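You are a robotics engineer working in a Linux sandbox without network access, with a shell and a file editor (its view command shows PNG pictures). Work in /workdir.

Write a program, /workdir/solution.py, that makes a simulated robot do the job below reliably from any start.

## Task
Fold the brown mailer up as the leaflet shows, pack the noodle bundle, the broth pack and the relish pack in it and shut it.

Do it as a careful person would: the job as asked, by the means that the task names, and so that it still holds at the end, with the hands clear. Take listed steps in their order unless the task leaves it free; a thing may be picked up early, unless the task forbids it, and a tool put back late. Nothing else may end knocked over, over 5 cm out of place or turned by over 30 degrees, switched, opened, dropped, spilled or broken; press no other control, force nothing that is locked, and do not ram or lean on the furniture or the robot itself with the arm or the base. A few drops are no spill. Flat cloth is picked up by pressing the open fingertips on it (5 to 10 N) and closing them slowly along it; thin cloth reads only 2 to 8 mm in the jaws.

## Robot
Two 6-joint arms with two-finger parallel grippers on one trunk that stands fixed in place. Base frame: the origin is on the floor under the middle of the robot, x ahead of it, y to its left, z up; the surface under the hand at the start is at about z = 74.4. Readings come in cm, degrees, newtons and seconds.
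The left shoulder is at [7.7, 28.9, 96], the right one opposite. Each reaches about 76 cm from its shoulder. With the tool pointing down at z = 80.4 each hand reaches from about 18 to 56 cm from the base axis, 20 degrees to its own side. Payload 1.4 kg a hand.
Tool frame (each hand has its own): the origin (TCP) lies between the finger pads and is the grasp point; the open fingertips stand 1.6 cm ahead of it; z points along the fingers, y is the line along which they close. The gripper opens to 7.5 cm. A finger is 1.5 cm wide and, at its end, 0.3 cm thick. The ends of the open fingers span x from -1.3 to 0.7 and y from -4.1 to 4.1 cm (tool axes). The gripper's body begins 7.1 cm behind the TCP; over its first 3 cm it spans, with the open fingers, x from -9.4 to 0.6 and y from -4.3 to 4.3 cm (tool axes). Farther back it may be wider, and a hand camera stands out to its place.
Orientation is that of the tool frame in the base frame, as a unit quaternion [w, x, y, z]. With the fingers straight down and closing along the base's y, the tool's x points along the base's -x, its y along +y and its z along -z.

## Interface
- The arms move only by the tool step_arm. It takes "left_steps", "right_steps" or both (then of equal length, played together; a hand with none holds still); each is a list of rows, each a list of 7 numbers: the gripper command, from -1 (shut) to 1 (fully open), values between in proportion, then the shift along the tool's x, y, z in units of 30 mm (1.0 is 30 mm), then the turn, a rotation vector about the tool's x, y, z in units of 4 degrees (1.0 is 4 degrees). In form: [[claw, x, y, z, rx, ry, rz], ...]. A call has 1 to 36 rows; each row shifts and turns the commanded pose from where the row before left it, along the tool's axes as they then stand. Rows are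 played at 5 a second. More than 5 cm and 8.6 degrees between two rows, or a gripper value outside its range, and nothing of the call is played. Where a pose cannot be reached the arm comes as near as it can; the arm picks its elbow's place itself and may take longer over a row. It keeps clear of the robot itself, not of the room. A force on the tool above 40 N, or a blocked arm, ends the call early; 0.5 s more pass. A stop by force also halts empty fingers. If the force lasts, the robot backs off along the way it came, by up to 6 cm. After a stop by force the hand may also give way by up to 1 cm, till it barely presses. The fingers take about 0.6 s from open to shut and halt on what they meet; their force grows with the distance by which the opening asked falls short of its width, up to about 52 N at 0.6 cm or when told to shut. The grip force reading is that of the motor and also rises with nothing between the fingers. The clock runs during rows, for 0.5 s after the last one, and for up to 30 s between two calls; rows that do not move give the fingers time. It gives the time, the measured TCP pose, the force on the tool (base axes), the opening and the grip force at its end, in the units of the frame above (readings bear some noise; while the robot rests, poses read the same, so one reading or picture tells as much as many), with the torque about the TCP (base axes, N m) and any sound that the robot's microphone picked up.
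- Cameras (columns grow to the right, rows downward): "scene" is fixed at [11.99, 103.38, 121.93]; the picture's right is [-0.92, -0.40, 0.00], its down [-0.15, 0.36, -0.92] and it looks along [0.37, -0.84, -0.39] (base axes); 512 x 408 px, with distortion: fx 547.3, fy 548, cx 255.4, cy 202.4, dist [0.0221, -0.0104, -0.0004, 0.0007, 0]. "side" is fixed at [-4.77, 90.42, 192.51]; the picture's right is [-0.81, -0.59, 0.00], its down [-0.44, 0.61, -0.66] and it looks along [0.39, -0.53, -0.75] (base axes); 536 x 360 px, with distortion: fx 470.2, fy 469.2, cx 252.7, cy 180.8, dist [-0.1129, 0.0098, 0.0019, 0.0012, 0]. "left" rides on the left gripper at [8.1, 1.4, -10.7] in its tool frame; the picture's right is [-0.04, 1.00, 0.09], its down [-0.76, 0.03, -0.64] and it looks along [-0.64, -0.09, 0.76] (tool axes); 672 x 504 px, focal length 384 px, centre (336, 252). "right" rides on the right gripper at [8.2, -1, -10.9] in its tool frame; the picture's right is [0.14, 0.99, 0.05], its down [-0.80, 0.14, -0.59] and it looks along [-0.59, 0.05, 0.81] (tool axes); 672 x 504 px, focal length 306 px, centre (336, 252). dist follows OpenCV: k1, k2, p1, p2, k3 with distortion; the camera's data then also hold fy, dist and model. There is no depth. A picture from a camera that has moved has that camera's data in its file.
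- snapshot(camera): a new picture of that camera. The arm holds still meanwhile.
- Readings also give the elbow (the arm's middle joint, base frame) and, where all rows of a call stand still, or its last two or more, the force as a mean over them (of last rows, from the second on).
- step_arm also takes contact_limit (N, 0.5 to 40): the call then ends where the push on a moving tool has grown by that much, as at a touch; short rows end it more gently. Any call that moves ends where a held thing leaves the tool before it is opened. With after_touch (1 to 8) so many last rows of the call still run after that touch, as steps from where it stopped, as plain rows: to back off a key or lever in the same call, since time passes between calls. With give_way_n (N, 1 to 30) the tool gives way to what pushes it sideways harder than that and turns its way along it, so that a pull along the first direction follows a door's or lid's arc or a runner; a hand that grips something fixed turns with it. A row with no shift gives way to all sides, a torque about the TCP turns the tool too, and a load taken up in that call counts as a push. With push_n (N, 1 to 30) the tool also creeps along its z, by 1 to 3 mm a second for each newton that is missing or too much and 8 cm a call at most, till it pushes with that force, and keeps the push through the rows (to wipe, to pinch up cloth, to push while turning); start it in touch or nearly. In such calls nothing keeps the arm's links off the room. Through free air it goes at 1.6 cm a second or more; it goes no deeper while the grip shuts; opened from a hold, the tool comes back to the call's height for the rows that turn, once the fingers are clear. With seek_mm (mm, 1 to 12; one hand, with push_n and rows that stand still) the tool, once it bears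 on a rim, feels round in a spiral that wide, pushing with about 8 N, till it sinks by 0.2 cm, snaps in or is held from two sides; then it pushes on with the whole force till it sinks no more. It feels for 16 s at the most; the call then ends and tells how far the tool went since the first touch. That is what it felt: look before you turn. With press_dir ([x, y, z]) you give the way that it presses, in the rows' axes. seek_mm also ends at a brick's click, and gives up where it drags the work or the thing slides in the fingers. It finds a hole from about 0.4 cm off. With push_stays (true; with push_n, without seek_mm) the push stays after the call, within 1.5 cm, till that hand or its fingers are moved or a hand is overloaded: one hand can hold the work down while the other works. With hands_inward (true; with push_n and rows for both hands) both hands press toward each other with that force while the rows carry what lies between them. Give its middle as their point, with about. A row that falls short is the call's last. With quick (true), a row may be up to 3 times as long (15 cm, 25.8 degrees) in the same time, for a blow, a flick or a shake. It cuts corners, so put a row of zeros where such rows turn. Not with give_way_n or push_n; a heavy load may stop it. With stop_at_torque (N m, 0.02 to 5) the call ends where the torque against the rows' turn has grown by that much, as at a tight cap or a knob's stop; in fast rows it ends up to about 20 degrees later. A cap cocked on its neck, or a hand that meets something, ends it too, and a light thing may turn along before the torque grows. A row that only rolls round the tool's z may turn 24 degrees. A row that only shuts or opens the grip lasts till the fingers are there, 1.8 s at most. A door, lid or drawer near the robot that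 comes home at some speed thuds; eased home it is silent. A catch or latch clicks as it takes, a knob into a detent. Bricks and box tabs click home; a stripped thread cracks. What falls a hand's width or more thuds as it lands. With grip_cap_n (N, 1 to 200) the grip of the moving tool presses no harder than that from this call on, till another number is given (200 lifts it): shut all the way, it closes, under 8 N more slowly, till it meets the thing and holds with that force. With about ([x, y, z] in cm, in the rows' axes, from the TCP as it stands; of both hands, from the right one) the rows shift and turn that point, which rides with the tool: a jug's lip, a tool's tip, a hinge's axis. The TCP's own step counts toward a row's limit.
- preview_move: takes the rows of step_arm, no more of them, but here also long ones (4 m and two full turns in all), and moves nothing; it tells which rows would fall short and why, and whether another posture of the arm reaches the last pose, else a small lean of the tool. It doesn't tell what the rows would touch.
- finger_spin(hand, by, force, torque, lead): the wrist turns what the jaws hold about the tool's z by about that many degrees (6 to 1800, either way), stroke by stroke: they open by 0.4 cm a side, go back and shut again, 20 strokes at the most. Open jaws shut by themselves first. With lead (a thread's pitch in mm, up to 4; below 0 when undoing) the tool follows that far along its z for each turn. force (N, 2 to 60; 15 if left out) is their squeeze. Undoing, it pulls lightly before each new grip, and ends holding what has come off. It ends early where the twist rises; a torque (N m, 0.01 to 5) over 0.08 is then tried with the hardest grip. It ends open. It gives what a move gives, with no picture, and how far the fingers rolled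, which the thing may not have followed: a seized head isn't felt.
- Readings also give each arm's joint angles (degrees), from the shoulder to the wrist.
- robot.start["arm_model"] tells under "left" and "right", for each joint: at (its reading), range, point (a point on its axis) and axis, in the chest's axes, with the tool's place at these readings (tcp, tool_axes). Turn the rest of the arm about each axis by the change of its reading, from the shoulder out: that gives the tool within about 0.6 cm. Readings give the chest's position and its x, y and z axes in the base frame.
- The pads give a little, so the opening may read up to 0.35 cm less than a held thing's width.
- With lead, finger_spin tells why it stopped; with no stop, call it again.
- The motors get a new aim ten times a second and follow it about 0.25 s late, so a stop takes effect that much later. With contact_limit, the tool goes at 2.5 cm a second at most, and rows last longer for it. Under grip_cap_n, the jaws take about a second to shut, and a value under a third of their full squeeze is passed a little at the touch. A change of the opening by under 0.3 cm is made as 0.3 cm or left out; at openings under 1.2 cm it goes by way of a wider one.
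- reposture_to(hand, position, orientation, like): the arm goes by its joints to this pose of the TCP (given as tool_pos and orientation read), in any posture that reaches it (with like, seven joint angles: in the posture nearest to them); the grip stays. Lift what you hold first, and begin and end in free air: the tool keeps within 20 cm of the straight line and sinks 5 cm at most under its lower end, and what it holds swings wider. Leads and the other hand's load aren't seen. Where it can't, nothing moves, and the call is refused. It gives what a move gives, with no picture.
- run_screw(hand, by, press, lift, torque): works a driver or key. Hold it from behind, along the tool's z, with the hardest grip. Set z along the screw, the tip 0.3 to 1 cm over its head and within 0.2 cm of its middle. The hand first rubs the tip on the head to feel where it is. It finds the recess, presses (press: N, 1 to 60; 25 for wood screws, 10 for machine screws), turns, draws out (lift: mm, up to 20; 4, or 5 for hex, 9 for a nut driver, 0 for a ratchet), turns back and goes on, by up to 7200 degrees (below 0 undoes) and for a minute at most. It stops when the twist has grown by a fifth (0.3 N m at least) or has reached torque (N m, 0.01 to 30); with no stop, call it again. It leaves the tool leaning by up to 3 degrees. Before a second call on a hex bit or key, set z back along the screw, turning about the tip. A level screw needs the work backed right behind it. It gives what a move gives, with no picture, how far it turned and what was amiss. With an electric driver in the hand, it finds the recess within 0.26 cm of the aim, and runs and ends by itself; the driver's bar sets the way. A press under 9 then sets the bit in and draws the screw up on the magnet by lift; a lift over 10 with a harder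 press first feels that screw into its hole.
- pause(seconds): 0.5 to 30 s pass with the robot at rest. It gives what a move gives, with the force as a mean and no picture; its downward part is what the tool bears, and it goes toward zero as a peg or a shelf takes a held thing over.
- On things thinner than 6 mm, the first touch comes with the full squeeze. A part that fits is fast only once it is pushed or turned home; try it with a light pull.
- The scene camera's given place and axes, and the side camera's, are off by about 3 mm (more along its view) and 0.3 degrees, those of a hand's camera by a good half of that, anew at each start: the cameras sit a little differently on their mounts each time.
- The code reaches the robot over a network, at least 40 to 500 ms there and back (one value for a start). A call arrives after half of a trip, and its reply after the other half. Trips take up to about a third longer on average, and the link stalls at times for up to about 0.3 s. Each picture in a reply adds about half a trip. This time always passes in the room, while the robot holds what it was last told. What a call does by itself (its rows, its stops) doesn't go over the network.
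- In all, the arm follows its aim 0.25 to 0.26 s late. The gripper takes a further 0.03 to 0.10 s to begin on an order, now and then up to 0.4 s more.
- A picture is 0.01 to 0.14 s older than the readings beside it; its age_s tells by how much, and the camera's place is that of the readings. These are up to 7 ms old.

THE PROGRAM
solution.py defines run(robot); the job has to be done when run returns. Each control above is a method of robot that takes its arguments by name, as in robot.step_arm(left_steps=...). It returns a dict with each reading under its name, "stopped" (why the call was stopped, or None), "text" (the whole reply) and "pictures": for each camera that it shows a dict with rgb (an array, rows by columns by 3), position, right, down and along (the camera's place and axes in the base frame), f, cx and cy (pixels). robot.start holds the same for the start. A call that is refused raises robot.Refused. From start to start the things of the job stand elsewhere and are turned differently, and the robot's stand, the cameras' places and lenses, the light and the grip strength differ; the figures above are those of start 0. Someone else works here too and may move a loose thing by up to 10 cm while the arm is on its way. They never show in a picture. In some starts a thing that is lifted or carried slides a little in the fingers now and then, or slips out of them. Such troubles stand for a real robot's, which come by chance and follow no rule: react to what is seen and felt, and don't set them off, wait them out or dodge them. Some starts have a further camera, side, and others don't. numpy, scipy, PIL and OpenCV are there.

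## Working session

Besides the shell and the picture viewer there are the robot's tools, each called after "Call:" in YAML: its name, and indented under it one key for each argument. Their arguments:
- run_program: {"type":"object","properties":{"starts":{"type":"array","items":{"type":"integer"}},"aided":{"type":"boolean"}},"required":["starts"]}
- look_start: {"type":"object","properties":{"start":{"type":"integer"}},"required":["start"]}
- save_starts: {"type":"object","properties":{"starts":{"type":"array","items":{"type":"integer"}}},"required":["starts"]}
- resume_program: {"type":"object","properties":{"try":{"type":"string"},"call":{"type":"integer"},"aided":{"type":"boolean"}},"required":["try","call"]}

Start 0 reads:
clock: 0.0
left_tool_pos: [31.96, 9.69, 95.69]
left_orientation: [0.003, 0.001, 1.0, -0.004]
left_ft_force: [-0.7, -0.1, -0.2]
left_wrist_torque: [0.01, -0.02, 0.02]
left_grip_width: 7.5
left_grasp_force: 0.1
left_joint angles: [33.7, 20.3, 0.0, 85.9, 73.4, 89.7, 33.5]
left_elbow: [15.29, 23.8, 120.8]
right_tool_pos: [34.41, -19.35, 95.64]
right_orientation: [0.0, 0.001, 1.0, 0.002]
right_ft_force: [0.6, -0.1, -0.6]
right_wrist_torque: [0.0, -0.01, -0.03]
right_grip_width: 7.5
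right_grasp_force: 0.0
right_joint angles: [17.9, 16.1, 0.0, 91.6, 72.3, 89.8, 18.0]
right_elbow: [14.88, -27.09, 121.41]
chest position: [-0.0, -0.0, 96.0]
chest axes: [[1.0, 0.0, 0.0], [0.0, 1.0, 0.0], [0.0, 0.0, 1.0]]
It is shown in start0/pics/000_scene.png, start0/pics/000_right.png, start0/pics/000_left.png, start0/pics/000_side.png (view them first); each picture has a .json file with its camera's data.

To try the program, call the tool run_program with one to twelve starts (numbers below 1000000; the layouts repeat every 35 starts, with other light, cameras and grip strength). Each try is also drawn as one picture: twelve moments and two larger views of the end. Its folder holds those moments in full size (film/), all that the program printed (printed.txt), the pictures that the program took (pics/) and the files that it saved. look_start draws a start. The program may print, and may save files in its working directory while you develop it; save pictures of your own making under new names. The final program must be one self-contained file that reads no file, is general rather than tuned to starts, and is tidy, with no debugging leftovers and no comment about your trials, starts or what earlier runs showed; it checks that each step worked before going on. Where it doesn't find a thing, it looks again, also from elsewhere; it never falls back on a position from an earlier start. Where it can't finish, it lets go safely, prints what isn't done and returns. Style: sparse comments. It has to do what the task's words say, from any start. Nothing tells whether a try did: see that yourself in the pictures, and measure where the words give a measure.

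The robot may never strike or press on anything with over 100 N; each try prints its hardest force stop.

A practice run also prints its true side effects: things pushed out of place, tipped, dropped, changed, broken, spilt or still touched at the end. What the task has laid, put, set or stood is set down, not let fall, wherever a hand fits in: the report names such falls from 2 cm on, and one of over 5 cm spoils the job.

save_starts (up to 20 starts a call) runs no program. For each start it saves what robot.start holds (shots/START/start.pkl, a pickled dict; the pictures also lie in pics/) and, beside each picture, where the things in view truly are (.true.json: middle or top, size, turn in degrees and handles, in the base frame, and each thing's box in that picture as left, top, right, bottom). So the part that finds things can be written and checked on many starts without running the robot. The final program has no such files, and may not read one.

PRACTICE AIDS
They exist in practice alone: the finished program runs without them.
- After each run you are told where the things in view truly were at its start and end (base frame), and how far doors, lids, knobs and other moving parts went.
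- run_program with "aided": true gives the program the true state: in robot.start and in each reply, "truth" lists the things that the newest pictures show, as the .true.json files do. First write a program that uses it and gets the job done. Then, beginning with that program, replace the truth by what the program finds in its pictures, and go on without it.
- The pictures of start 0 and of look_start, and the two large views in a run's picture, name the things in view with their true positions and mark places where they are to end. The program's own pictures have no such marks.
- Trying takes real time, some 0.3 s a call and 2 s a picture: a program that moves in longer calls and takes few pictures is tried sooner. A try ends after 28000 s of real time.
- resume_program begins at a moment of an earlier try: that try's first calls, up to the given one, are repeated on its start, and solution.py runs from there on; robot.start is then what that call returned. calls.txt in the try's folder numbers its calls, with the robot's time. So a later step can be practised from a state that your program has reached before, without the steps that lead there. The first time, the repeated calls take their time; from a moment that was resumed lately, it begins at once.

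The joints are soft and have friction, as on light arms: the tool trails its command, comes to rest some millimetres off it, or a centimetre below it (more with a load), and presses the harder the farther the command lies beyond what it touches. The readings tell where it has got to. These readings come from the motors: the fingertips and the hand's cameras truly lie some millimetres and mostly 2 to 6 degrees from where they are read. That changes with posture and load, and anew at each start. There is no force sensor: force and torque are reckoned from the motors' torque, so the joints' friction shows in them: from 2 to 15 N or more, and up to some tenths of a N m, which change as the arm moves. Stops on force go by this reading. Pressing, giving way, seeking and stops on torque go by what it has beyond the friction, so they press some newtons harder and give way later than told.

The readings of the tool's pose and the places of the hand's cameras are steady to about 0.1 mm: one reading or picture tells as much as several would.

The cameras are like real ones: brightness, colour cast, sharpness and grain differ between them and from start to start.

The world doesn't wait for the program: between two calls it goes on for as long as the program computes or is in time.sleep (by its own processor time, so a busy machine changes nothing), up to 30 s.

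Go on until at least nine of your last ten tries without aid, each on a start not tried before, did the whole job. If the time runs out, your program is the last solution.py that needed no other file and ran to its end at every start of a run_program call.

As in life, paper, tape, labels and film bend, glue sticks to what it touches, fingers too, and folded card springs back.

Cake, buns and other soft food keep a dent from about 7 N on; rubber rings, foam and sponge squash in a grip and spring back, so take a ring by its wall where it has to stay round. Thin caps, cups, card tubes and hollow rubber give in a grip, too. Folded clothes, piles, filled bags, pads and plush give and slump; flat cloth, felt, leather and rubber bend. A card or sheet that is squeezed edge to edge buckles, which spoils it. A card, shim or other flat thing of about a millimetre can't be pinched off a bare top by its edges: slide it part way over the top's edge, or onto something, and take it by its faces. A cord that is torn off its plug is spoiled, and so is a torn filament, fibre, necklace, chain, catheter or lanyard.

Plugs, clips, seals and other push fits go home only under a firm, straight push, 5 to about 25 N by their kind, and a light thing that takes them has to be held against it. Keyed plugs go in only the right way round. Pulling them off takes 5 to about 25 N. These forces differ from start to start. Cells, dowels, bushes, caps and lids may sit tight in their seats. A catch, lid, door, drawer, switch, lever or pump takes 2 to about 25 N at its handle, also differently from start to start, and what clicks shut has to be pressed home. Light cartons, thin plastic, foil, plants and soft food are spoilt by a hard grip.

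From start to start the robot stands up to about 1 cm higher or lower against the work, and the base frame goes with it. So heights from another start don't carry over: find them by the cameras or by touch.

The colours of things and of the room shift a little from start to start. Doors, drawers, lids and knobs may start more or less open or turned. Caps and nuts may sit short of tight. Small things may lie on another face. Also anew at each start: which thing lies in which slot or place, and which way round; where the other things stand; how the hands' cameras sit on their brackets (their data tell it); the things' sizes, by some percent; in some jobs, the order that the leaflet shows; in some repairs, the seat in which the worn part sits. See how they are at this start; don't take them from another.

```bash
cd /workdir; ls -laR . | head -60; nproc; free -g; python3 -c "import numpy, scipy, cv2, PIL; print(numpy.__version__, scipy.__version__, cv2.__version__)"
```

```text
.:
total 16
drwxr-xr-x  4 agent agent 4096 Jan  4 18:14 .
drwxr-xr-x 22 root  root  4096 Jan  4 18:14 ..
drwxr-xr-x  2 agent agent 4096 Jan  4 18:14 pics
drwxr-xr-x  3 agent agent 4096 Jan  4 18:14 start0

./pics:
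total 8
drwxr-xr-x 2 agent agent 4096 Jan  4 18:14 .
drwxr-xr-x 4 agent agent 4096 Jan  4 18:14 ..

./start0:
total 12
drwxr-xr-x 3 agent agent 4096 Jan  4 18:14 .
drwxr-xr-x 4 agent agent 4096 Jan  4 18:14 ..
drwxr-xr-x 2 agent agent 4096 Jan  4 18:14 pics

./start0/pics:
total 1596
drwxr-xr-x 2 agent agent   4096 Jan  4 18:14 .
drwxr-xr-x 3 agent agent   4096 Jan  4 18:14 ..
-rw-r--r-- 1 agent agent    197 Jan  1  1970 000_left.json
-rw-r--r-- 1 agent agent 453221 Jan  1  1970 000_left.png
-rw-r--r-- 1 agent agent    197 Jan  1  1970 000_right.json
-rw-r--r-- 1 agent agent 510699 Jan  1  1970 000_right.png
-rw-r--r-- 1 agent agent    276 Jan  1  1970 000_scene.json
-rw-r--r-- 1 agent agent 335438 Jan  1  1970 000_scene.png
-rw-r--r-- 1 agent agent    271 Jan  1  1970 000_side.json
-rw-r--r-- 1 agent agent 304681 Jan  1  1970 000_side.png
2
               total        used        free      shared  buff/cache   available
Mem:               3           0           3           0           0           3
Swap:              0           0           0
2.3.5 1.16.1 4.12.0
```

View /workdir/start0/pics/000_scene.png

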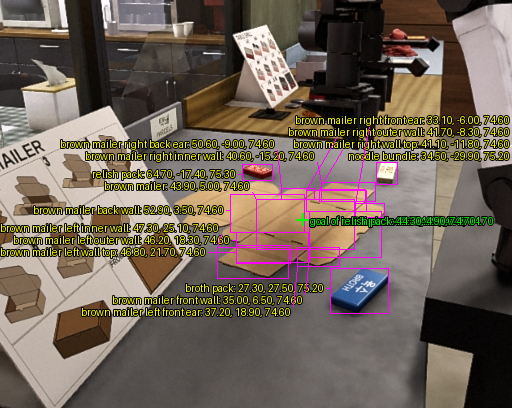

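View /workdir/start0/pics/000_right.png

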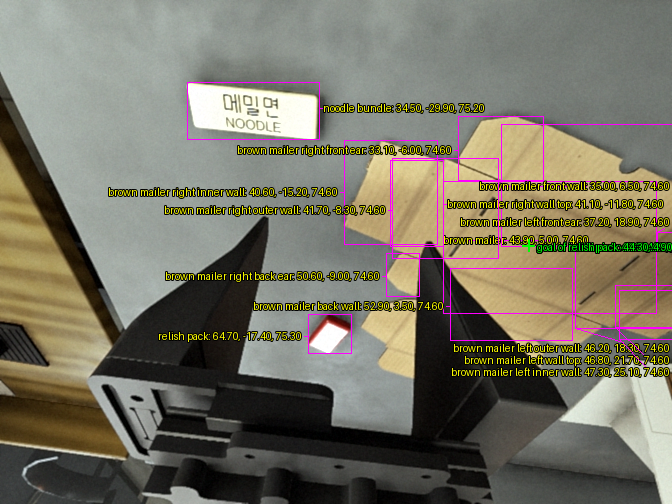

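View /workdir/start0/pics/000_left.png

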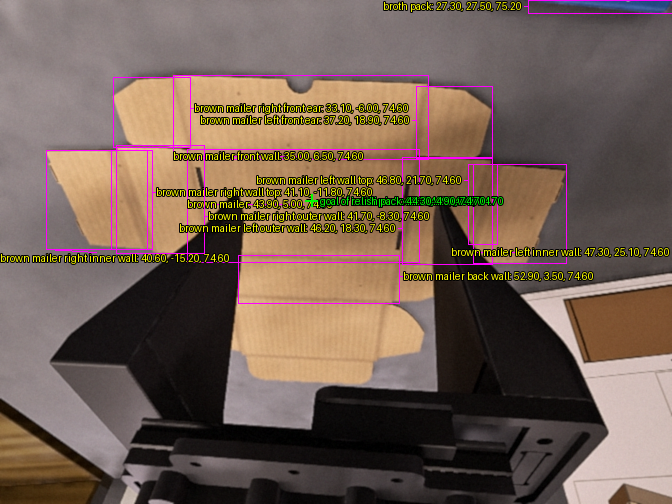

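View /workdir/start0/pics/000_side.png

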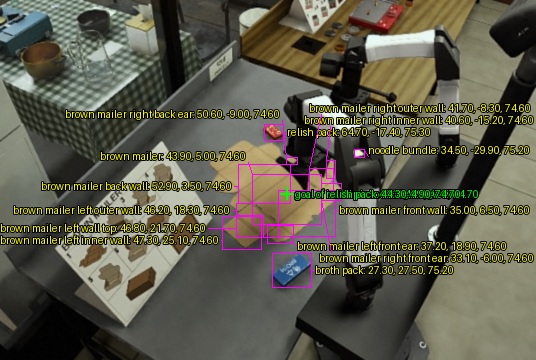

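Call:
save_starts:
  starts: [0,1,2,3,4,5,6,7,8,9,10,11,12,13,14,15,16,17,18,19]

```text
shots/0: start.pkl, pics/000_scene.true.json, pics/000_right.true.json, pics/000_left.true.json, pics/000_side.true.json
shots/1: start.pkl, pics/000_scene.true.json, pics/000_right.true.json, pics/000_left.true.json, pics/000_side.true.json
shots/2: start.pkl, pics/000_scene.true.json, pics/000_right.true.json, pics/000_left.true.json, pics/000_side.true.json
shots/3: start.pkl, pics/000_scene.true.json, pics/000_right.true.json, pics/000_left.true.json, pics/000_side.true.json
shots/4: start.pkl, pics/000_scene.true.json, pics/000_right.true.json, pics/000_left.true.json, pics/000_side.true.json
shots/5: start.pkl, pics/000_scene.true.json, pics/000_right.true.json, pics/000_left.true.json, pics/000_side.true.json
shots/6: start.pkl, pics/000_scene.true.json, pics/000_right.true.json, pics/000_left.true.json, pics/000_side.true.json
shots/7: start.pkl, pics/000_scene.true.json, pics/000_right.true.json, pics/000_left.true.json, pics/000_side.true.json
shots/8: start.pkl, pics/000_scene.true.json, pics/000_right.true.json, pics/000_left.true.json, pics/000_side.true.json
shots/9: start.pkl, pics/000_scene.true.json, pics/000_right.true.json, pics/000_left.true.json, pics/000_side.true.json
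shots/10: start.pkl, pics/000_scene.true.json, pics/000_right.true.json, pics/000_left.true.json, pics/000_side.true.json
shots/11: start.pkl, pics/000_scene.true.json, pics/000_right.true.json, pics/000_left.true.json, pics/000_side.true.json
shots/12: start.pkl, pics/000_scene.true.json, pics/000_right.true.json, pics/000_left.true.json, pics/000_side.true.json
shots/13: start.pkl, pics/000_scene.true.json, pics/000_right.true.json, pics/000_left.true.json, pics/000_side.true.json
shots/14: start.pkl, pics/000_scene.true.json, pics/000_right.true.json, pics/000_left.true.json, pics/000_side.true.json
shots/15: start.pkl, pics/000_scene.true.json, pics/000_right.true.json, pics/000_left.true.json, pics/000_side.true.json
shots/16: start.pkl, pics/000_scene.true.json, pics/000_right.true.json, pics/000_left.true.json, pics/000_side.true.json
shots/17: start.pkl, pics/000_scene.true.json, pics/000_right.true.json, pics/000_left.true.json, pics/000_side.true.json
shots/18: start.pkl, pics/000_scene.true.json, pics/000_right.true.json, pics/000_left.true.json, pics/000_side.true.json
shots/19: start.pkl, pics/000_scene.true.json, pics/000_right.true.json, pics/000_left.true.json, pics/000_side.true.json
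```

```bash
cd /workdir; cat start0/pics/*.json; ls -R shots | head -40
```

```text
{"position": [23.81, 11.11, 106.39], "right": [0.0371, 0.9948, -0.0952], "down": [0.7607, 0.0337, 0.6482], "along": [0.6481, -0.0964, -0.7554], "f": 383.7, "cx": 336.0, "cy": 252.0, "age_s": 0.113}{"position": [26.24, -20.33, 106.6], "right": [-0.1444, 0.9887, -0.0414], "down": [0.7955, 0.1409, 0.5893], "along": [0.5885, 0.0522, -0.8068], "f": 306.2, "cx": 336.0, "cy": 252.0, "age_s": 0.121}{"position": [11.99, 103.38, 121.93], "right": [-0.9166, -0.3998, 0.0], "down": [-0.1549, 0.3551, -0.9219], "along": [0.3686, -0.845, -0.3874], "f": 547.3, "cx": 255.4, "cy": 202.4, "fy": 548.0, "dist": [0.0221, -0.0104, -0.0004, 0.0007, 0], "model": "radial", "age_s": 0.136}{"position": [-4.77, 90.42, 192.51], "right": [-0.806, -0.592, 0.0], "down": [-0.4447, 0.6054, -0.6601], "along": [0.3908, -0.532, -0.7512], "f": 470.2, "cx": 252.7, "cy": 180.8, "fy": 469.2, "dist": [-0.1129, 0.0098, 0.0019, 0.0012, 0], "model": "radial", "age_s": 0.12}shots:
0
1
10
11
12
13
14
15
16
17
18
19
2
3
4
5
6
7
8
9

shots/0:
pics
start.pkl

shots/0/pics:
000_left.json
000_left.png
000_left.true.json
000_right.json
000_right.png
000_right.true.json
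000_scene.json
000_scene.png
000_scene.true.json
000_side.json
000_side.png
000_side.true.json
```

```bash
cd /workdir; cat shots/0/pics/000_side.true.json; echo; python3 -c "
import pickle
s=pickle.load(open('shots/0/start.pkl','rb'))
for k,v in s.items():
    if k!='pictures': print(k,':',v)
    else:
        for c,p in v.items(): print(c,{a:(b if a!='rgb' else b.shape) for a,b in p.items()})
"
```

```text
{"time_s": 0.0, "things": [{"name": "brown mailer", "centre": [43.9, 5.0, 74.6], "size": [20.6, 11.8, 0.3], "yaw": -100.0, "tilt": 0, "foot_top_z": [74.4, 74.7], "box": [252, 174, 321, 224]}, {"name": "noodle bundle", "centre": [34.5, -29.9, 75.2], "size": [12.3, 4.0, 1.5], "yaw": 96.0, "tilt": 0, "foot_top_z": [74.4, 75.9], "box": [354, 149, 364, 157]}, {"name": "brown mailer inside", "top": [44.3, 4.9, 74.7], "size": [16.2, 9.1], "yaw": -100.0}, {"name": "broth pack", "centre": [27.3, 27.5, 75.2], "size": [11.2, 4.9, 1.5], "yaw": 77.0, "tilt": 0, "foot_top_z": [74.4, 75.9], "box": [272, 253, 311, 287]}, {"name": "relish pack", "centre": [64.7, -17.4, 75.3], "size": [7.0, 4.2, 1.7], "yaw": 162.0, "tilt": 0, "foot_top_z": [74.4, 76.1], "box": [264, 124, 283, 140]}, {"name": "brown mailer front wall", "centre": [35.0, 6.5, 74.6], "moves": "turns", "axis": [0.17, 0.99, 0.0], "pivot": [38.1, 5.9, 74.6], "now": 0.0, "shut_open": [90.0, 0.0], "box": [278, 190, 335, 236]}, {"name": "brown mailer right inner wall", "centre": [40.6, -15.2, 74.6], "handles": [[40.2, -17.5, 74.6]], "moves": "turns", "axis": [-0.99, 0.17, 0.0], "pivot": [41.1, -12.1, 74.6], "now": 0.0, "shut_open": [90.0, 0.0], "box": [326, 160, 335, 178]}, {"name": "brown mailer left front ear", "centre": [37.2, 18.9, 74.6], "handles": [[38.0, 20.9, 74.6]], "moves": "turns", "axis": [0.99, -0.17, 0.0], "pivot":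 [36.6, 16.3, 74.6], "now": -0.0, "shut_open": [90.0, 0.0], "box": [267, 225, 293, 243]}, {"name": "brown mailer right wall top", "centre": [41.1, -11.8, 74.6], "moves": "turns", "axis": [-0.99, 0.17, 0.0], "pivot": [41.2, -11.4, 74.6], "now": 0.0, "shut_open": [90.0, 0.0]}, {"name": "brown mailer right outer wall", "centre": [41.7, -8.3, 74.6], "moves": "turns", "axis": [-0.99, 0.17, 0.0], "pivot": [42.2, -5.2, 74.6], "now": -0.0, "shut_open": [90.0, 0.0], "box": [309, 168, 333, 190]}, {"name": "brown mailer right front ear", "centre": [33.1, -6.0, 74.6], "handles": [[33.1, -8.1, 74.6]], "moves": "turns", "axis": [-0.99, 0.17, 0.0], "pivot": [33.3, -3.4, 74.6], "now": -0.0, "shut_open": [90.0, 0.0], "box": [321, 183, 341, 200]}, {"name": "brown mailer left outer wall", "centre": [46.2, 18.3, 74.6], "moves": "turns", "axis": [0.99, -0.17, 0.0], "pivot": [45.6, 15.2, 74.6], "now": -0.0, "shut_open": [90.0, 0.0], "box": [236, 203, 278, 237]}, {"name": "brown mailer left wall top", "centre": [46.8, 21.7, 74.6], "moves": "turns", "axis": [0.99, -0.17, 0.0], "pivot": [46.7, 21.4, 74.6], "now": 0.0, "shut_open": [90.0, 0.0], "box": [236, 215, 263, 237]}, {"name": "brown mailer right back ear", "centre": [50.6, -9.0, 74.6], "handles": [[49.9, -10.9, 74.6]], "moves": "turns", "axis": [-0.99, 0.17, 0.0], "pivot": [51.3, -6.4, 74.6], "now": 0.0, "shut_open": [90.0, 0.0], "box": [286, 157, 297, 164]}, {"name": "brown mailer left inner wall", "centre": [47.3, 25.1, 74.6], "handles": [[47.7, 27.4, 74.6]], "moves": "turns", "axis": [0.99, -0.17, 0.0], "pivot": [46.8, 22.0, 74.6], "now": 0.0, "shut_open": [90.0, 0.0], "box": [222, 216, 261, 249]}, {"name": "brown mailer back wall", "centre": [52.9, 3.5, 74.6], "moves": "turns", "axis": [-0.17, -0.99, 0.0], "pivot": [49.8, 4.0, 74.6], "now":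 -0.0, "shut_open": [90.0, 0.0], "box": [238, 164, 290, 203]}]}
stopped : None
text : clock: 0.0
left_tool_pos: [31.96, 9.69, 95.69]
left_orientation: [0.003, 0.001, 1.0, -0.004]
left_ft_force: [-0.7, -0.1, -0.2]
left_wrist_torque: [0.01, -0.02, 0.02]
left_grip_width: 7.5
left_grasp_force: 0.1
left_joint angles: [33.7, 20.3, 0.0, 85.9, 73.4, 89.7, 33.5]
left_elbow: [15.29, 23.8, 120.8]
right_tool_pos: [34.41, -19.35, 95.64]
right_orientation: [0.0, 0.001, 1.0, 0.002]
right_ft_force: [0.6, -0.1, -0.6]
right_wrist_torque: [0.0, -0.01, -0.03]
right_grip_width: 7.5
right_grasp_force: 0.0
right_joint angles: [17.9, 16.1, 0.0, 91.6, 72.3, 89.8, 18.0]
right_elbow: [14.88, -27.09, 121.41]
chest position: [-0.0, -0.0, 96.0]
chest axes: [[1.0, 0.0, 0.0], [0.0, 1.0, 0.0], [0.0, 0.0, 1.0]]
clock : 0.0
left_tool_pos : [31.96, 9.69, 95.69]
left_orientation : [0.003, 0.001, 1.0, -0.004]
left_ft_force : [-0.7, -0.1, -0.2]
left_wrist_torque : [0.01, -0.02, 0.02]
left_grip_width : 7.5
left_grasp_force : 0.1
left_joint angles : [33.7, 20.3, 0.0, 85.9, 73.4, 89.7, 33.5]
left_elbow : [15.29, 23.8, 120.8]
right_tool_pos : [34.41, -19.35, 95.64]
right_orientation : [0.0, 0.001, 1.0, 0.002]
right_ft_force : [0.6, -0.1, -0.6]
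right_wrist_torque : [0.0, -0.01, -0.03]
right_grip_width : 7.5
right_grasp_force : 0.0
right_joint angles : [17.9, 16.1, 0.0, 91.6, 72.3, 89.8, 18.0]
right_elbow : [14.88, -27.09, 121.41]
chest position : [-0.0, -0.0, 96.0]
chest axes : [[1.0, 0.0, 0.0], [0.0, 1.0, 0.0], [0.0, 0.0, 1.0]]
scene {'position': array([ 11.99, 103.38, 121.93]), 'right': array([-0.9166, -0.3998,  0.    ]), 'down': array([-0.1549,  0.3551, -0.9219]), 'along': array([ 0.3686, -0.845 , -0.3874]), 'f': 547.3, 'cx': 255.4, 'cy': 202.4, 'fy': 548.0, 'dist': array([ 0.0221, -0.0104, -0.0004,  0.0007,  0.    ]), 'model': 'radial', 'age_s': 0.136, 'rgb': (408, 512, 3)}
right {'position': array([ 26.24, -20.33, 106.6 ]), 'right': array([-0.1444,  0.9887, -0.0414]), 'down': array([0.7955, 0.1409, 0.5893]), 'along': array([ 0.5885,  0.0522, -0.8068]), 'f': 306.2, 'cx': 336.0, 'cy': 252.0, 'age_s': 0.121, 'rgb': (504, 672, 3)}
left {'position': array([ 23.81,  11.11, 106.39]), 'right': array([ 0.0371,  0.9948, -0.0952]), 'down': array([0.7607, 0.0337, 0.6482]), 'along': array([ 0.6481, -0.0964, -0.7554]), 'f': 383.7, 'cx': 336.0, 'cy': 252.0, 'age_s': 0.113, 'rgb': (504, 672, 3)}
side {'position': array([ -4.77,  90.42, 192.51]), 'right': array([-0.806, -0.592,  0.   ]), 'down': array([-0.4447,  0.6054, -0.6601]), 'along': array([ 0.3908, -0.532 , -0.7512]), 'f': 470.2, 'cx': 252.7, 'cy': 180.8, 'fy': 469.2, 'dist': array([-0.1129,  0.0098,  0.0019,  0.0012,  0.    ]), 'model': 'radial', 'age_s': 0.12, 'rgb': (360, 536, 3)}
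arm_model : {'left': {'at': [33.68, 20.26, 0.0, 85.86, 73.39, 89.74, 33.54], 'range': [[-148.0, 173.0], [-88.0, 118.0], [0.0, 0.0], [2.0, 175.0], [-88.0, 88.0], [2.0, 178.0], [-118.0, 118.0]], 'point': [[6.0, 30.0, -4.09], [7.66, 28.89, 0.0], [7.66, 28.89, 0.0], [15.27, 23.82, 24.77], [36.24, 9.84, 23.73], [39.58, 7.62, 16.36], [36.31, 9.78, 12.8]], 'axis': [[0.0, 0.0, -1.0], [0.5546, 0.8321, 0.0], [0.0, 0.0, 0.0], [0.5546, 0.8321, 0.0], [0.5546, 0.8321, 0.0], [0.8321, -0.5546, 0.0085], [-0.0045, 0.0085, 1.0]], 'slides': [False, False, False, False, False, False, False], 'tcp': [31.97, 9.68, -0.32], 'tool_axes': [[-1.0, 0.0025, -0.0045], [0.0025, 1.0, -0.0085], [0.0045, -0.0085, -1.0]]}, 'right': {'at': [17.91, 16.07, 0.0, 91.55, 72.33, 89.84, 18.01], 'range': [[-148.0, 173.0], [-88.0, 118.0], [0.0, 0.0], [2.0, 175.0], [-88.0, 88.0], [2.0, 178.0], [-118.0, 118.0]], 'point': [[6.0, -30.0, -4.09], [7.9, -29.38, 0.0], [7.9, -29.38, 0.0], [14.86, -27.13, 25.37], [38.8, -19.39, 23.67], [42.57, -18.18, 16.27], [38.81, -19.38, 12.74]], 'axis': [[0.0, 0.0, 1.0], [-0.3076, 0.9515, 0.0], [0.0, 0.0, 0.0], [-0.3076, 0.9515, 0.0], [-0.3076, 0.9515, 0.0], [-0.9515, -0.3076, -0.0008], [-0.0001, 0.003, -1.0]], 'slides': [False, False, False, False, False, False, False], 'tcp': [34.41, -19.34, -0.36], 'tool_axes': [[-1.0, 0.0017, 0.0001], [0.0017, 1.0, 0.003], [-0.0001, 0.003, -1.0]]}}
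```

Call:
save_starts:
  starts: [20,21,22,23,24,25,26,27,28,29,30,31,32,33,34]

```text
shots/20: start.pkl, pics/000_scene.true.json, pics/000_right.true.json, pics/000_left.true.json, pics/000_side.true.json
shots/21: start.pkl, pics/000_scene.true.json, pics/000_right.true.json, pics/000_left.true.json, pics/000_side.true.json
shots/22: start.pkl, pics/000_scene.true.json, pics/000_right.true.json, pics/000_left.true.json, pics/000_side.true.json
shots/23: start.pkl, pics/000_scene.true.json, pics/000_right.true.json, pics/000_left.true.json, pics/000_side.true.json
shots/24: start.pkl, pics/000_scene.true.json, pics/000_right.true.json, pics/000_left.true.json, pics/000_side.true.json
shots/25: start.pkl, pics/000_scene.true.json, pics/000_right.true.json, pics/000_left.true.json, pics/000_side.true.json
shots/26: start.pkl, pics/000_scene.true.json, pics/000_right.true.json, pics/000_left.true.json, pics/000_side.true.json
shots/27: start.pkl, pics/000_scene.true.json, pics/000_right.true.json, pics/000_left.true.json, pics/000_side.true.json
shots/28: start.pkl, pics/000_scene.true.json, pics/000_right.true.json, pics/000_left.true.json, pics/000_side.true.json
shots/29: start.pkl, pics/000_scene.true.json, pics/000_right.true.json, pics/000_left.true.json, pics/000_side.true.json
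shots/30: start.pkl, pics/000_scene.true.json, pics/000_right.true.json, pics/000_left.true.json, pics/000_side.true.json
shots/31: start.pkl, pics/000_scene.true.json, pics/000_right.true.json, pics/000_left.true.json, pics/000_side.true.json
shots/32: start.pkl, pics/000_scene.true.json, pics/000_right.true.json, pics/000_left.true.json, pics/000_side.true.json
shots/33: start.pkl, pics/000_scene.true.json, pics/000_right.true.json, pics/000_left.true.json, pics/000_side.true.json
shots/34: start.pkl, pics/000_scene.true.json, pics/000_right.true.json, pics/000_left.true.json, pics/000_side.true.json
```

View /workdir/shots/0/pics/000_left.png

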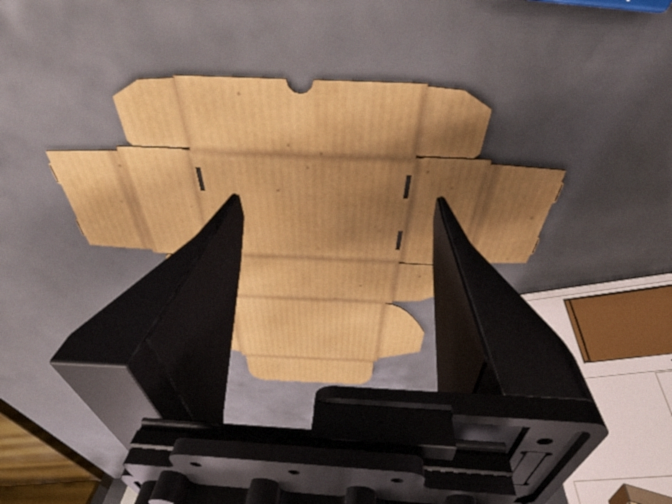

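```bash
cd /workdir; mkdir -p dev; cat > dev/tr.py <<'E'
import json,glob,pickle
def truth(s):
    d={}
    for f in sorted(glob.glob(f'/workdir/shots/{s}/pics/*.true.json')):
        for t in json.load(open(f))['things']:
            t=dict(t); t.pop('box',None); d[t['name']]=t
    return d
def start(s): return pickle.load(open(f'/workdir/shots/{s}/start.pkl','rb'))
E
cd dev; python3 -c "
from tr import *
names=set()
for s in range(35):
    d=truth(s); names|=set(d)
    st=start(s)
    f=lambda n: ('%s %s %4.0f'%(d[n]['centre'],d[n]['size'],d[n]['yaw'])).replace(', ',',') if n in d else None
    print(s,f('brown mailer'),'|N',f('noodle bundle'),'|B',f('broth pack'),'|R',f('relish pack'),'side' in st['pictures'])
print(names)
for k,v in truth(0).items(): print(v)
"
```

```text
0 [43.9,5.0,74.6] [20.6,11.8,0.3] -100 |N [34.5,-29.9,75.2] [12.3,4.0,1.5]   96 |B [27.3,27.5,75.2] [11.2,4.9,1.5]   77 |R [64.7,-17.4,75.3] [7.0,4.2,1.7]  162 True
1 [33.4,3.1,74.1] [20.6,11.8,0.3] -103 |N [35.6,44.1,74.7] [12.9,4.2,1.5]  -44 |B [22.0,-32.7,74.8] [11.6,5.1,1.6] -116 |R [40.9,-23.3,74.8] [6.7,4.0,1.7] -100 True
2 [36.3,-6.8,73.6] [20.6,11.8,0.3]  124 |N [34.5,29.4,74.3] [13.9,4.5,1.7] -164 |B [20.3,-38.4,74.2] [10.8,4.7,1.5]  104 |R [41.9,-36.3,74.3] [7.4,4.5,1.6]   42 True
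3 [46.5,5.7,73.7] [20.6,11.8,0.3]   37 |N [48.6,-21.8,74.3] [12.2,3.9,1.5]  161 |B [39.7,41.5,74.4] [11.1,4.8,1.6]   52 |R [38.0,-39.1,74.4] [7.2,4.3,1.7]  -92 True
4 [36.4,11.8,73.8] [20.6,11.8,0.3]  -81 |N [43.1,45.4,74.5] [14.1,4.5,1.7] -146 |B [39.1,-29.0,74.5] [11.3,4.9,1.7]  -28 |R [49.7,-12.4,74.5] [6.5,3.9,1.7]  -91 True
5 [29.5,2.0,74.2] [20.6,11.8,0.3]  -97 |N [37.7,41.6,75.0] [12.0,3.9,1.7] -160 |B [29.2,-31.8,75.0] [10.4,4.5,1.7]  -46 |R [41.9,-32.8,74.9] [7.5,4.5,1.6]  116 True
6 [42.8,1.9,74.2] [20.6,11.8,0.3] -165 |N [56.4,22.0,74.8] [12.4,4.0,1.5]  129 |B [54.5,-35.7,74.8] [11.0,4.8,1.5]   34 |R [33.7,-28.0,74.8] [7.2,4.3,1.5]  -97 True
7 [38.1,10.5,75.0] [20.6,11.8,0.3] -102 |N [30.3,-18.6,75.7] [13.8,4.5,1.7]  -50 |B [52.0,48.5,75.6] [11.6,5.1,1.5]   17 |R [38.9,-39.1,75.6] [7.0,4.2,1.5] -151 True
8 [45.0,1.6,74.0] [20.6,11.8,0.3]  -67 |N [41.6,-27.2,74.7] [13.7,4.4,1.7]  -71 |B [40.5,41.4,74.7] [10.3,4.5,1.7]    3 |R [53.6,-26.0,74.6] [6.5,3.9,1.5]  167 True
9 [42.2,5.8,74.0] [20.6,11.8,0.3]  -84 |N [27.0,40.2,74.6] [13.7,4.4,1.5]  -37 |B [41.4,-24.3,74.6] [11.2,4.9,1.6]   24 |R [60.0,-14.5,74.6] [6.9,4.1,1.5]   70 True
10 [43.1,-0.3,73.7] [20.6,11.8,0.3] -152 |N [33.2,-28.5,74.4] [13.6,4.4,1.6]   54 |B [63.0,-39.2,74.3] [10.3,4.5,1.5] -161 |R [42.8,21.9,74.4] [7.1,4.3,1.7]   -9 True
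11 [41.2,6.5,74.8] [20.6,11.8,0.3]  135 |N [40.3,-30.3,75.5] [12.4,4.0,1.6]  -85 |B [38.3,29.8,75.4] [10.9,4.7,1.5]   24 |R [28.0,-33.9,75.5] [7.5,4.5,1.6]   33 True
12 [28.4,-6.5,73.3] [20.6,11.8,0.3]  -79 |N [35.1,30.2,73.9] [13.7,4.4,1.5]  130 |B [37.7,-43.1,73.9] [11.3,4.9,1.5]   79 |R [48.5,-29.9,73.9] [6.7,4.0,1.5]  134 True
13 [43.3,11.8,74.2] [20.6,11.8,0.3]  -55 |N [37.9,40.3,74.8] [12.3,4.0,1.6] -143 |B [48.1,-28.6,74.8] [11.8,5.2,1.5] -105 |R [58.6,-25.8,74.8] [7.1,4.3,1.6] -105 True
14 [41.8,16.4,74.5] [20.6,11.8,0.3]   19 |N [34.9,51.9,75.1] [13.0,4.2,1.6] -155 |B [35.9,-25.0,75.1] [11.6,5.1,1.6] -142 |R [37.6,-12.2,75.1] [7.4,4.5,1.7]  -53 True
15 [40.7,15.5,73.8] [20.6,11.8,0.3]   60 |N [38.7,45.3,74.4] [13.8,4.5,1.6] -142 |B [31.5,-23.4,74.5] [11.2,4.9,1.6]   -4 |R [39.4,-7.8,74.5] [7.5,4.5,1.7]   77 True
16 [40.8,-9.2,75.0] [20.6,11.8,0.3] -105 |N [60.2,20.6,75.7] [12.4,4.0,1.6]  134 |B [38.0,-47.3,75.7] [11.6,5.1,1.6]   98 |R [49.5,-35.9,75.7] [7.4,4.4,1.5]  -16 True
17 [41.2,7.8,73.3] [20.6,11.8,0.3]  -63 |N [32.3,-17.4,74.0] [13.3,4.3,1.5]   69 |B [37.6,52.8,74.0] [11.3,4.9,1.7]  -48 |R [66.3,-14.9,74.0] [7.3,4.4,1.7]   32 True
18 [44.2,10.8,73.2] [20.6,11.8,0.3]  -65 |N [53.5,44.3,73.9] [13.6,4.4,1.6]  -89 |B [39.3,-26.9,73.8] [11.4,5.0,1.5] -101 |R [57.8,-17.4,73.8] [7.2,4.3,1.5]  165 True
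19 [45.2,7.7,73.7] [20.6,11.8,0.3]  -85 |N [53.6,36.5,74.4] [12.8,4.1,1.6]   37 |B [60.8,-28.8,74.4] [11.5,5.0,1.5]  -18 |R [47.5,-27.7,74.3] [6.6,4.0,1.5]   68 True
20 [47.5,5.3,74.1] [20.6,11.8,0.3]  100 |N [32.2,34.9,74.7] [13.2,4.3,1.5]  134 |B [45.7,-35.7,74.8] [10.5,4.6,1.7] -132 |R [39.4,-26.0,74.7] [7.2,4.3,1.5] -180 True
21 [51.2,-3.0,75.1] [20.6,11.8,0.3]   19 |N [51.1,34.9,75.7] [12.7,4.1,1.6]   46 |B [39.7,-28.6,75.7] [11.7,5.1,1.6]   99 |R [50.3,-20.2,75.8] [6.8,4.1,1.6]  119 True
22 [36.5,13.4,73.3] [20.6,11.8,0.3]  -83 |N [25.8,-30.7,74.0] [13.1,4.2,1.6]  -65 |B [39.6,58.6,74.0] [11.7,5.1,1.7]   35 |R [30.3,-19.6,73.9] [7.4,4.4,1.5]  -18 True
23 [42.2,-20.1,74.6] [20.6,11.8,0.3]  -13 |N [24.3,-42.8,75.2] [13.1,4.2,1.6] -109 |B [43.4,31.7,75.2] [10.2,4.4,1.6]  -98 |R [40.8,-41.3,75.2] [6.5,3.9,1.6]    4 True
24 [42.2,-0.5,75.1] [20.6,11.8,0.3] -105 |N [62.4,25.8,75.8] [12.1,3.9,1.7]  153 |B [51.6,-35.3,75.8] [11.7,5.1,1.5]    4 |R [60.4,-24.6,75.8] [6.5,3.9,1.6]  149 True
25 [33.4,-5.4,73.5] [20.6,11.8,0.3]  -88 |N [53.8,-31.2,74.2] [13.5,4.4,1.6]  -53 |B [34.7,38.2,74.2] [10.9,4.8,1.6]   49 |R [33.0,-45.8,74.1] [7.2,4.3,1.5]   -6 True
26 [41.2,0.7,74.6] [20.6,11.8,0.3]  -64 |N [37.2,43.0,75.2] [12.4,4.0,1.5]   35 |B [65.5,-17.6,75.3] [10.2,4.4,1.6]   53 |R [57.0,-31.5,75.2] [6.6,4.0,1.5] -162 True
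27 [43.4,-21.9,74.2] [20.6,11.8,0.3]  -13 |N [57.4,-41.7,74.9] [12.7,4.1,1.7] -154 |B [39.4,30.9,74.9] [11.3,4.9,1.6]   54 |R [32.5,-41.5,74.9] [7.1,4.3,1.6] -172 True
28 [36.1,10.8,75.0] [20.6,11.8,0.3]  146 |N [39.7,40.9,75.7] [13.4,4.3,1.5]   74 |B [22.8,-35.1,75.7] [10.5,4.6,1.7]  -88 |R [22.6,-23.0,75.7] [6.9,4.2,1.7]  170 True
29 [42.4,13.5,74.4] [20.6,11.8,0.3]  -87 |N [38.1,48.8,75.1] [12.5,4.0,1.6] -133 |B [49.7,-20.2,75.1] [11.8,5.1,1.7]  118 |R [34.3,-19.7,75.0] [6.5,3.9,1.5] -115 True
30 [38.5,26.9,75.0] [20.6,11.8,0.3] -172 |N [43.9,48.2,75.7] [12.3,4.0,1.7] -120 |B [37.9,-25.3,75.7] [10.3,4.5,1.7] -166 |R [58.4,-0.3,75.6] [7.6,4.5,1.5]  -64 True
31 [38.8,-6.0,73.3] [20.6,11.8,0.3] -133 |N [34.1,-44.5,73.9] [13.2,4.3,1.5]  -33 |B [31.9,17.2,73.9] [10.9,4.7,1.5]   85 |R [37.2,-30.8,73.9] [7.2,4.3,1.6]  -49 True
32 [30.6,-4.2,73.5] [20.6,11.8,0.3]  -99 |N [41.6,29.7,74.2] [12.1,3.9,1.5]   54 |B [18.7,-42.8,74.2] [11.9,5.2,1.5]  -96 |R [32.3,-34.9,74.2] [6.6,4.0,1.6]    8 True
33 [44.5,-3.4,73.3] [20.6,11.8,0.3] -120 |N [57.1,24.8,73.9] [13.4,4.3,1.6]  -73 |B [62.0,-46.6,73.9] [11.1,4.8,1.6]   -9 |R [72.0,-25.2,73.9] [7.5,4.5,1.5] -177 True
34 [41.3,-11.2,74.7] [20.6,11.8,0.3] -110 |N [28.6,-42.5,75.3] [12.2,4.0,1.5]   47 |B [34.2,28.3,75.4] [10.2,4.4,1.6]  -92 |R [51.6,-37.8,75.4] [6.6,4.0,1.6]   57 True
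{'broth pack', 'brown mailer left wall top', 'brown mailer left front ear', 'brown mailer left outer wall', 'brown mailer', 'brown mailer left back ear', 'brown mailer lid', 'brown mailer tuck flap', 'brown mailer inside', 'brown mailer right outer wall', 'brown mailer right inner wall', 'brown mailer right lid wing', 'noodle bundle', 'brown mailer left inner wall', 'brown mailer back wall', 'brown mailer right wall top', 'brown mailer front wall', 'brown mailer right back ear', 'brown mailer left lid wing', 'relish pack', 'brown mailer right front ear'}
{'name': 'brown mailer', 'centre': [43.9, 5.0, 74.6], 'size': [20.6, 11.8, 0.3], 'yaw': -100.0, 'tilt': 0, 'foot_top_z': [74.4, 74.7]}
{'name': 'noodle bundle', 'centre': [34.5, -29.9, 75.2], 'size': [12.3, 4.0, 1.5], 'yaw': 96.0, 'tilt': 0, 'foot_top_z': [74.4, 75.9]}
{'name': 'brown mailer inside', 'top': [44.3, 4.9, 74.7], 'size': [16.2, 9.1], 'yaw': -100.0}
{'name': 'broth pack', 'centre': [27.3, 27.5, 75.2], 'size': [11.2, 4.9, 1.5], 'yaw': 77.0, 'tilt': 0, 'foot_top_z': [74.4, 75.9]}
{'name': 'relish pack', 'centre': [64.7, -17.4, 75.3], 'size': [7.0, 4.2, 1.7], 'yaw': 162.0, 'tilt': 0, 'foot_top_z': [74.4, 76.1]}
{'name': 'brown mailer front wall', 'centre': [35.0, 6.5, 74.6], 'moves': 'turns', 'axis': [0.17, 0.99, 0.0], 'pivot': [38.1, 5.9, 74.6], 'now': 0.0, 'shut_open': [90.0, 0.0]}
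{'name': 'brown mailer right inner wall', 'centre': [40.6, -15.2, 74.6], 'handles': [[40.2, -17.5, 74.6]], 'moves': 'turns', 'axis': [-0.99, 0.17, 0.0], 'pivot': [41.1, -12.1, 74.6], 'now': 0.0, 'shut_open': [90.0, 0.0]}
{'name': 'brown mailer left front ear', 'centre': [37.2, 18.9, 74.6], 'handles': [[38.0, 20.9, 74.6]], 'moves': 'turns', 'axis': [0.99, -0.17, 0.0], 'pivot': [36.6, 16.3, 74.6], 'now': -0.0, 'shut_open': [90.0, 0.0]}
{'name': 'brown mailer right wall top', 'centre': [41.1, -11.8, 74.6], 'moves': 'turns', 'axis': [-0.99, 0.17, 0.0], 'pivot': [41.2, -11.4, 74.6], 'now': 0.0, 'shut_open': [90.0, 0.0]}
{'name': 'brown mailer right outer wall', 'centre': [41.7, -8.3, 74.6], 'moves': 'turns', 'axis': [-0.99, 0.17, 0.0], 'pivot': [42.2, -5.2, 74.6], 'now': -0.0, 'shut_open': [90.0, 0.0]}
{'name': 'brown mailer right front ear', 'centre': [33.1, -6.0, 74.6], 'handles': [[33.1, -8.1, 74.6]], 'moves': 'turns', 'axis': [-0.99, 0.17, 0.0], 'pivot': [33.3, -3.4, 74.6], 'now': -0.0, 'shut_open': [90.0, 0.0]}
{'name': 'brown mailer left outer wall', 'centre': [46.2, 18.3, 74.6], 'moves': 'turns', 'axis': [0.99, -0.17, 0.0], 'pivot': [45.6, 15.2, 74.6], 'now': -0.0, 'shut_open': [90.0, 0.0]}
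{'name': 'brown mailer left wall top', 'centre': [46.8, 21.7, 74.6], 'moves': 'turns', 'axis': [0.99, -0.17, 0.0], 'pivot': [46.7, 21.4, 74.6], 'now': 0.0, 'shut_open': [90.0, 0.0]}
{'name': 'brown mailer right back ear', 'centre': [50.6, -9.0, 74.6], 'handles': [[49.9, -10.9, 74.6]], 'moves': 'turns', 'axis': [-0.99, 0.17, 0.0], 'pivot': [51.3, -6.4, 74.6], 'now': 0.0, 'shut_open': [90.0, 0.0]}
{'name': 'brown mailer left inner wall', 'centre': [47.3, 25.1, 74.6], 'handles': [[47.7, 27.4, 74.6]], 'moves': 'turns', 'axis': [0.99, -0.17, 0.0], 'pivot': [46.8, 22.0, 74.6], 'now': 0.0, 'shut_open': [90.0, 0.0]}
{'name': 'brown mailer back wall', 'centre': [52.9, 3.5, 74.6], 'moves': 'turns', 'axis': [-0.17, -0.99, 0.0], 'pivot': [49.8, 4.0, 74.6], 'now': -0.0, 'shut_open': [90.0, 0.0]}
```

```bash
cd /workdir/dev; python3 -c "
from tr import *
import cv2,numpy as np
ims=[]
for s in range(12):
    st=start(s); im=cv2.resize(st['pictures']['scene']['rgb'],(480,380)); cv2.putText(im,str(s),(5,25),0,1,(255,255,0),2); ims.append(im)
    print(s,st['pictures']['scene']['position'],st['pictures']['scene']['rgb'].shape,st['pictures']['scene']['f'],st['left_tool_pos'],st['right_tool_pos'],st['pictures']['left']['f'],st['pictures']['right']['f'],st['pictures']['left']['rgb'].shape)
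g=np.vstack([np.hstack(ims[i*4:i*4+4]) for i in range(3)])
cv2.imwrite('/tmp/a.png',g[:,:,::-1])
"
```

```text
0 [ 11.99 103.38 121.93] (408, 512, 3) 547.3 [31.96, 9.69, 95.69] [34.41, -19.35, 95.64] 383.7 306.2 (504, 672, 3)
1 [ 32.63 106.36 125.53] (408, 512, 3) 422.4 [36.04, 16.21, 95.24] [35.82, -16.51, 95.18] 358.7 355.0 (504, 672, 3)
2 [ 17.01  96.98 127.61] (408, 512, 3) 417.7 [27.34, 0.59, 97.55] [35.27, -35.26, 94.68] 333.8 322.5 (504, 672, 3)
3 [  5.76 107.6  113.47] (408, 512, 3) 444.9 [30.94, 12.15, 94.8] [25.32, -9.95, 101.57] 360.3 379.3 (504, 672, 3)
4 [ -1.71  94.33 128.29] (408, 512, 3) 524.5 [34.63, 19.3, 94.99] [31.93, -9.3, 94.79] 347.3 328.1 (504, 672, 3)
5 [ -3.94  90.48 123.7 ] (408, 512, 3) 427.8 [30.61, 13.44, 95.32] [35.89, -16.1, 95.32] 328.7 314.1 (504, 672, 3)
6 [ -4.65  85.29 115.37] (408, 512, 3) 379.3 [31.17, 11.82, 95.25] [34.74, -18.57, 95.22] 320.0 305.2 (504, 672, 3)
7 [  0.4  -84.16 110.  ] (408, 512, 3) 540.6 [29.46, 15.68, 101.26] [31.63, -10.34, 96.05] 305.3 326.8 (504, 672, 3)
8 [  4.46  91.87 125.93] (408, 512, 3) 445.1 [31.04, 12.08, 95.11] [32.22, -53.34, 95.03] 323.9 348.2 (504, 672, 3)
9 [  4.93 103.32 112.09] (408, 512, 3) 399.3 [33.2, 21.43, 98.45] [26.24, -7.08, 100.06] 311.0 346.9 (504, 672, 3)
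10 [ 36.36 -93.18 120.89] (408, 512, 3) 448.0 [26.67, 5.64, 100.23] [29.34, -15.95, 100.55] 306.4 313.6 (504, 672, 3)
11 [ 38.21 140.88 115.41] (408, 512, 3) 563.9 [25.23, 10.17, 101.71] [28.38, -17.5, 100.66] 343.5 355.1 (504, 672, 3)
```

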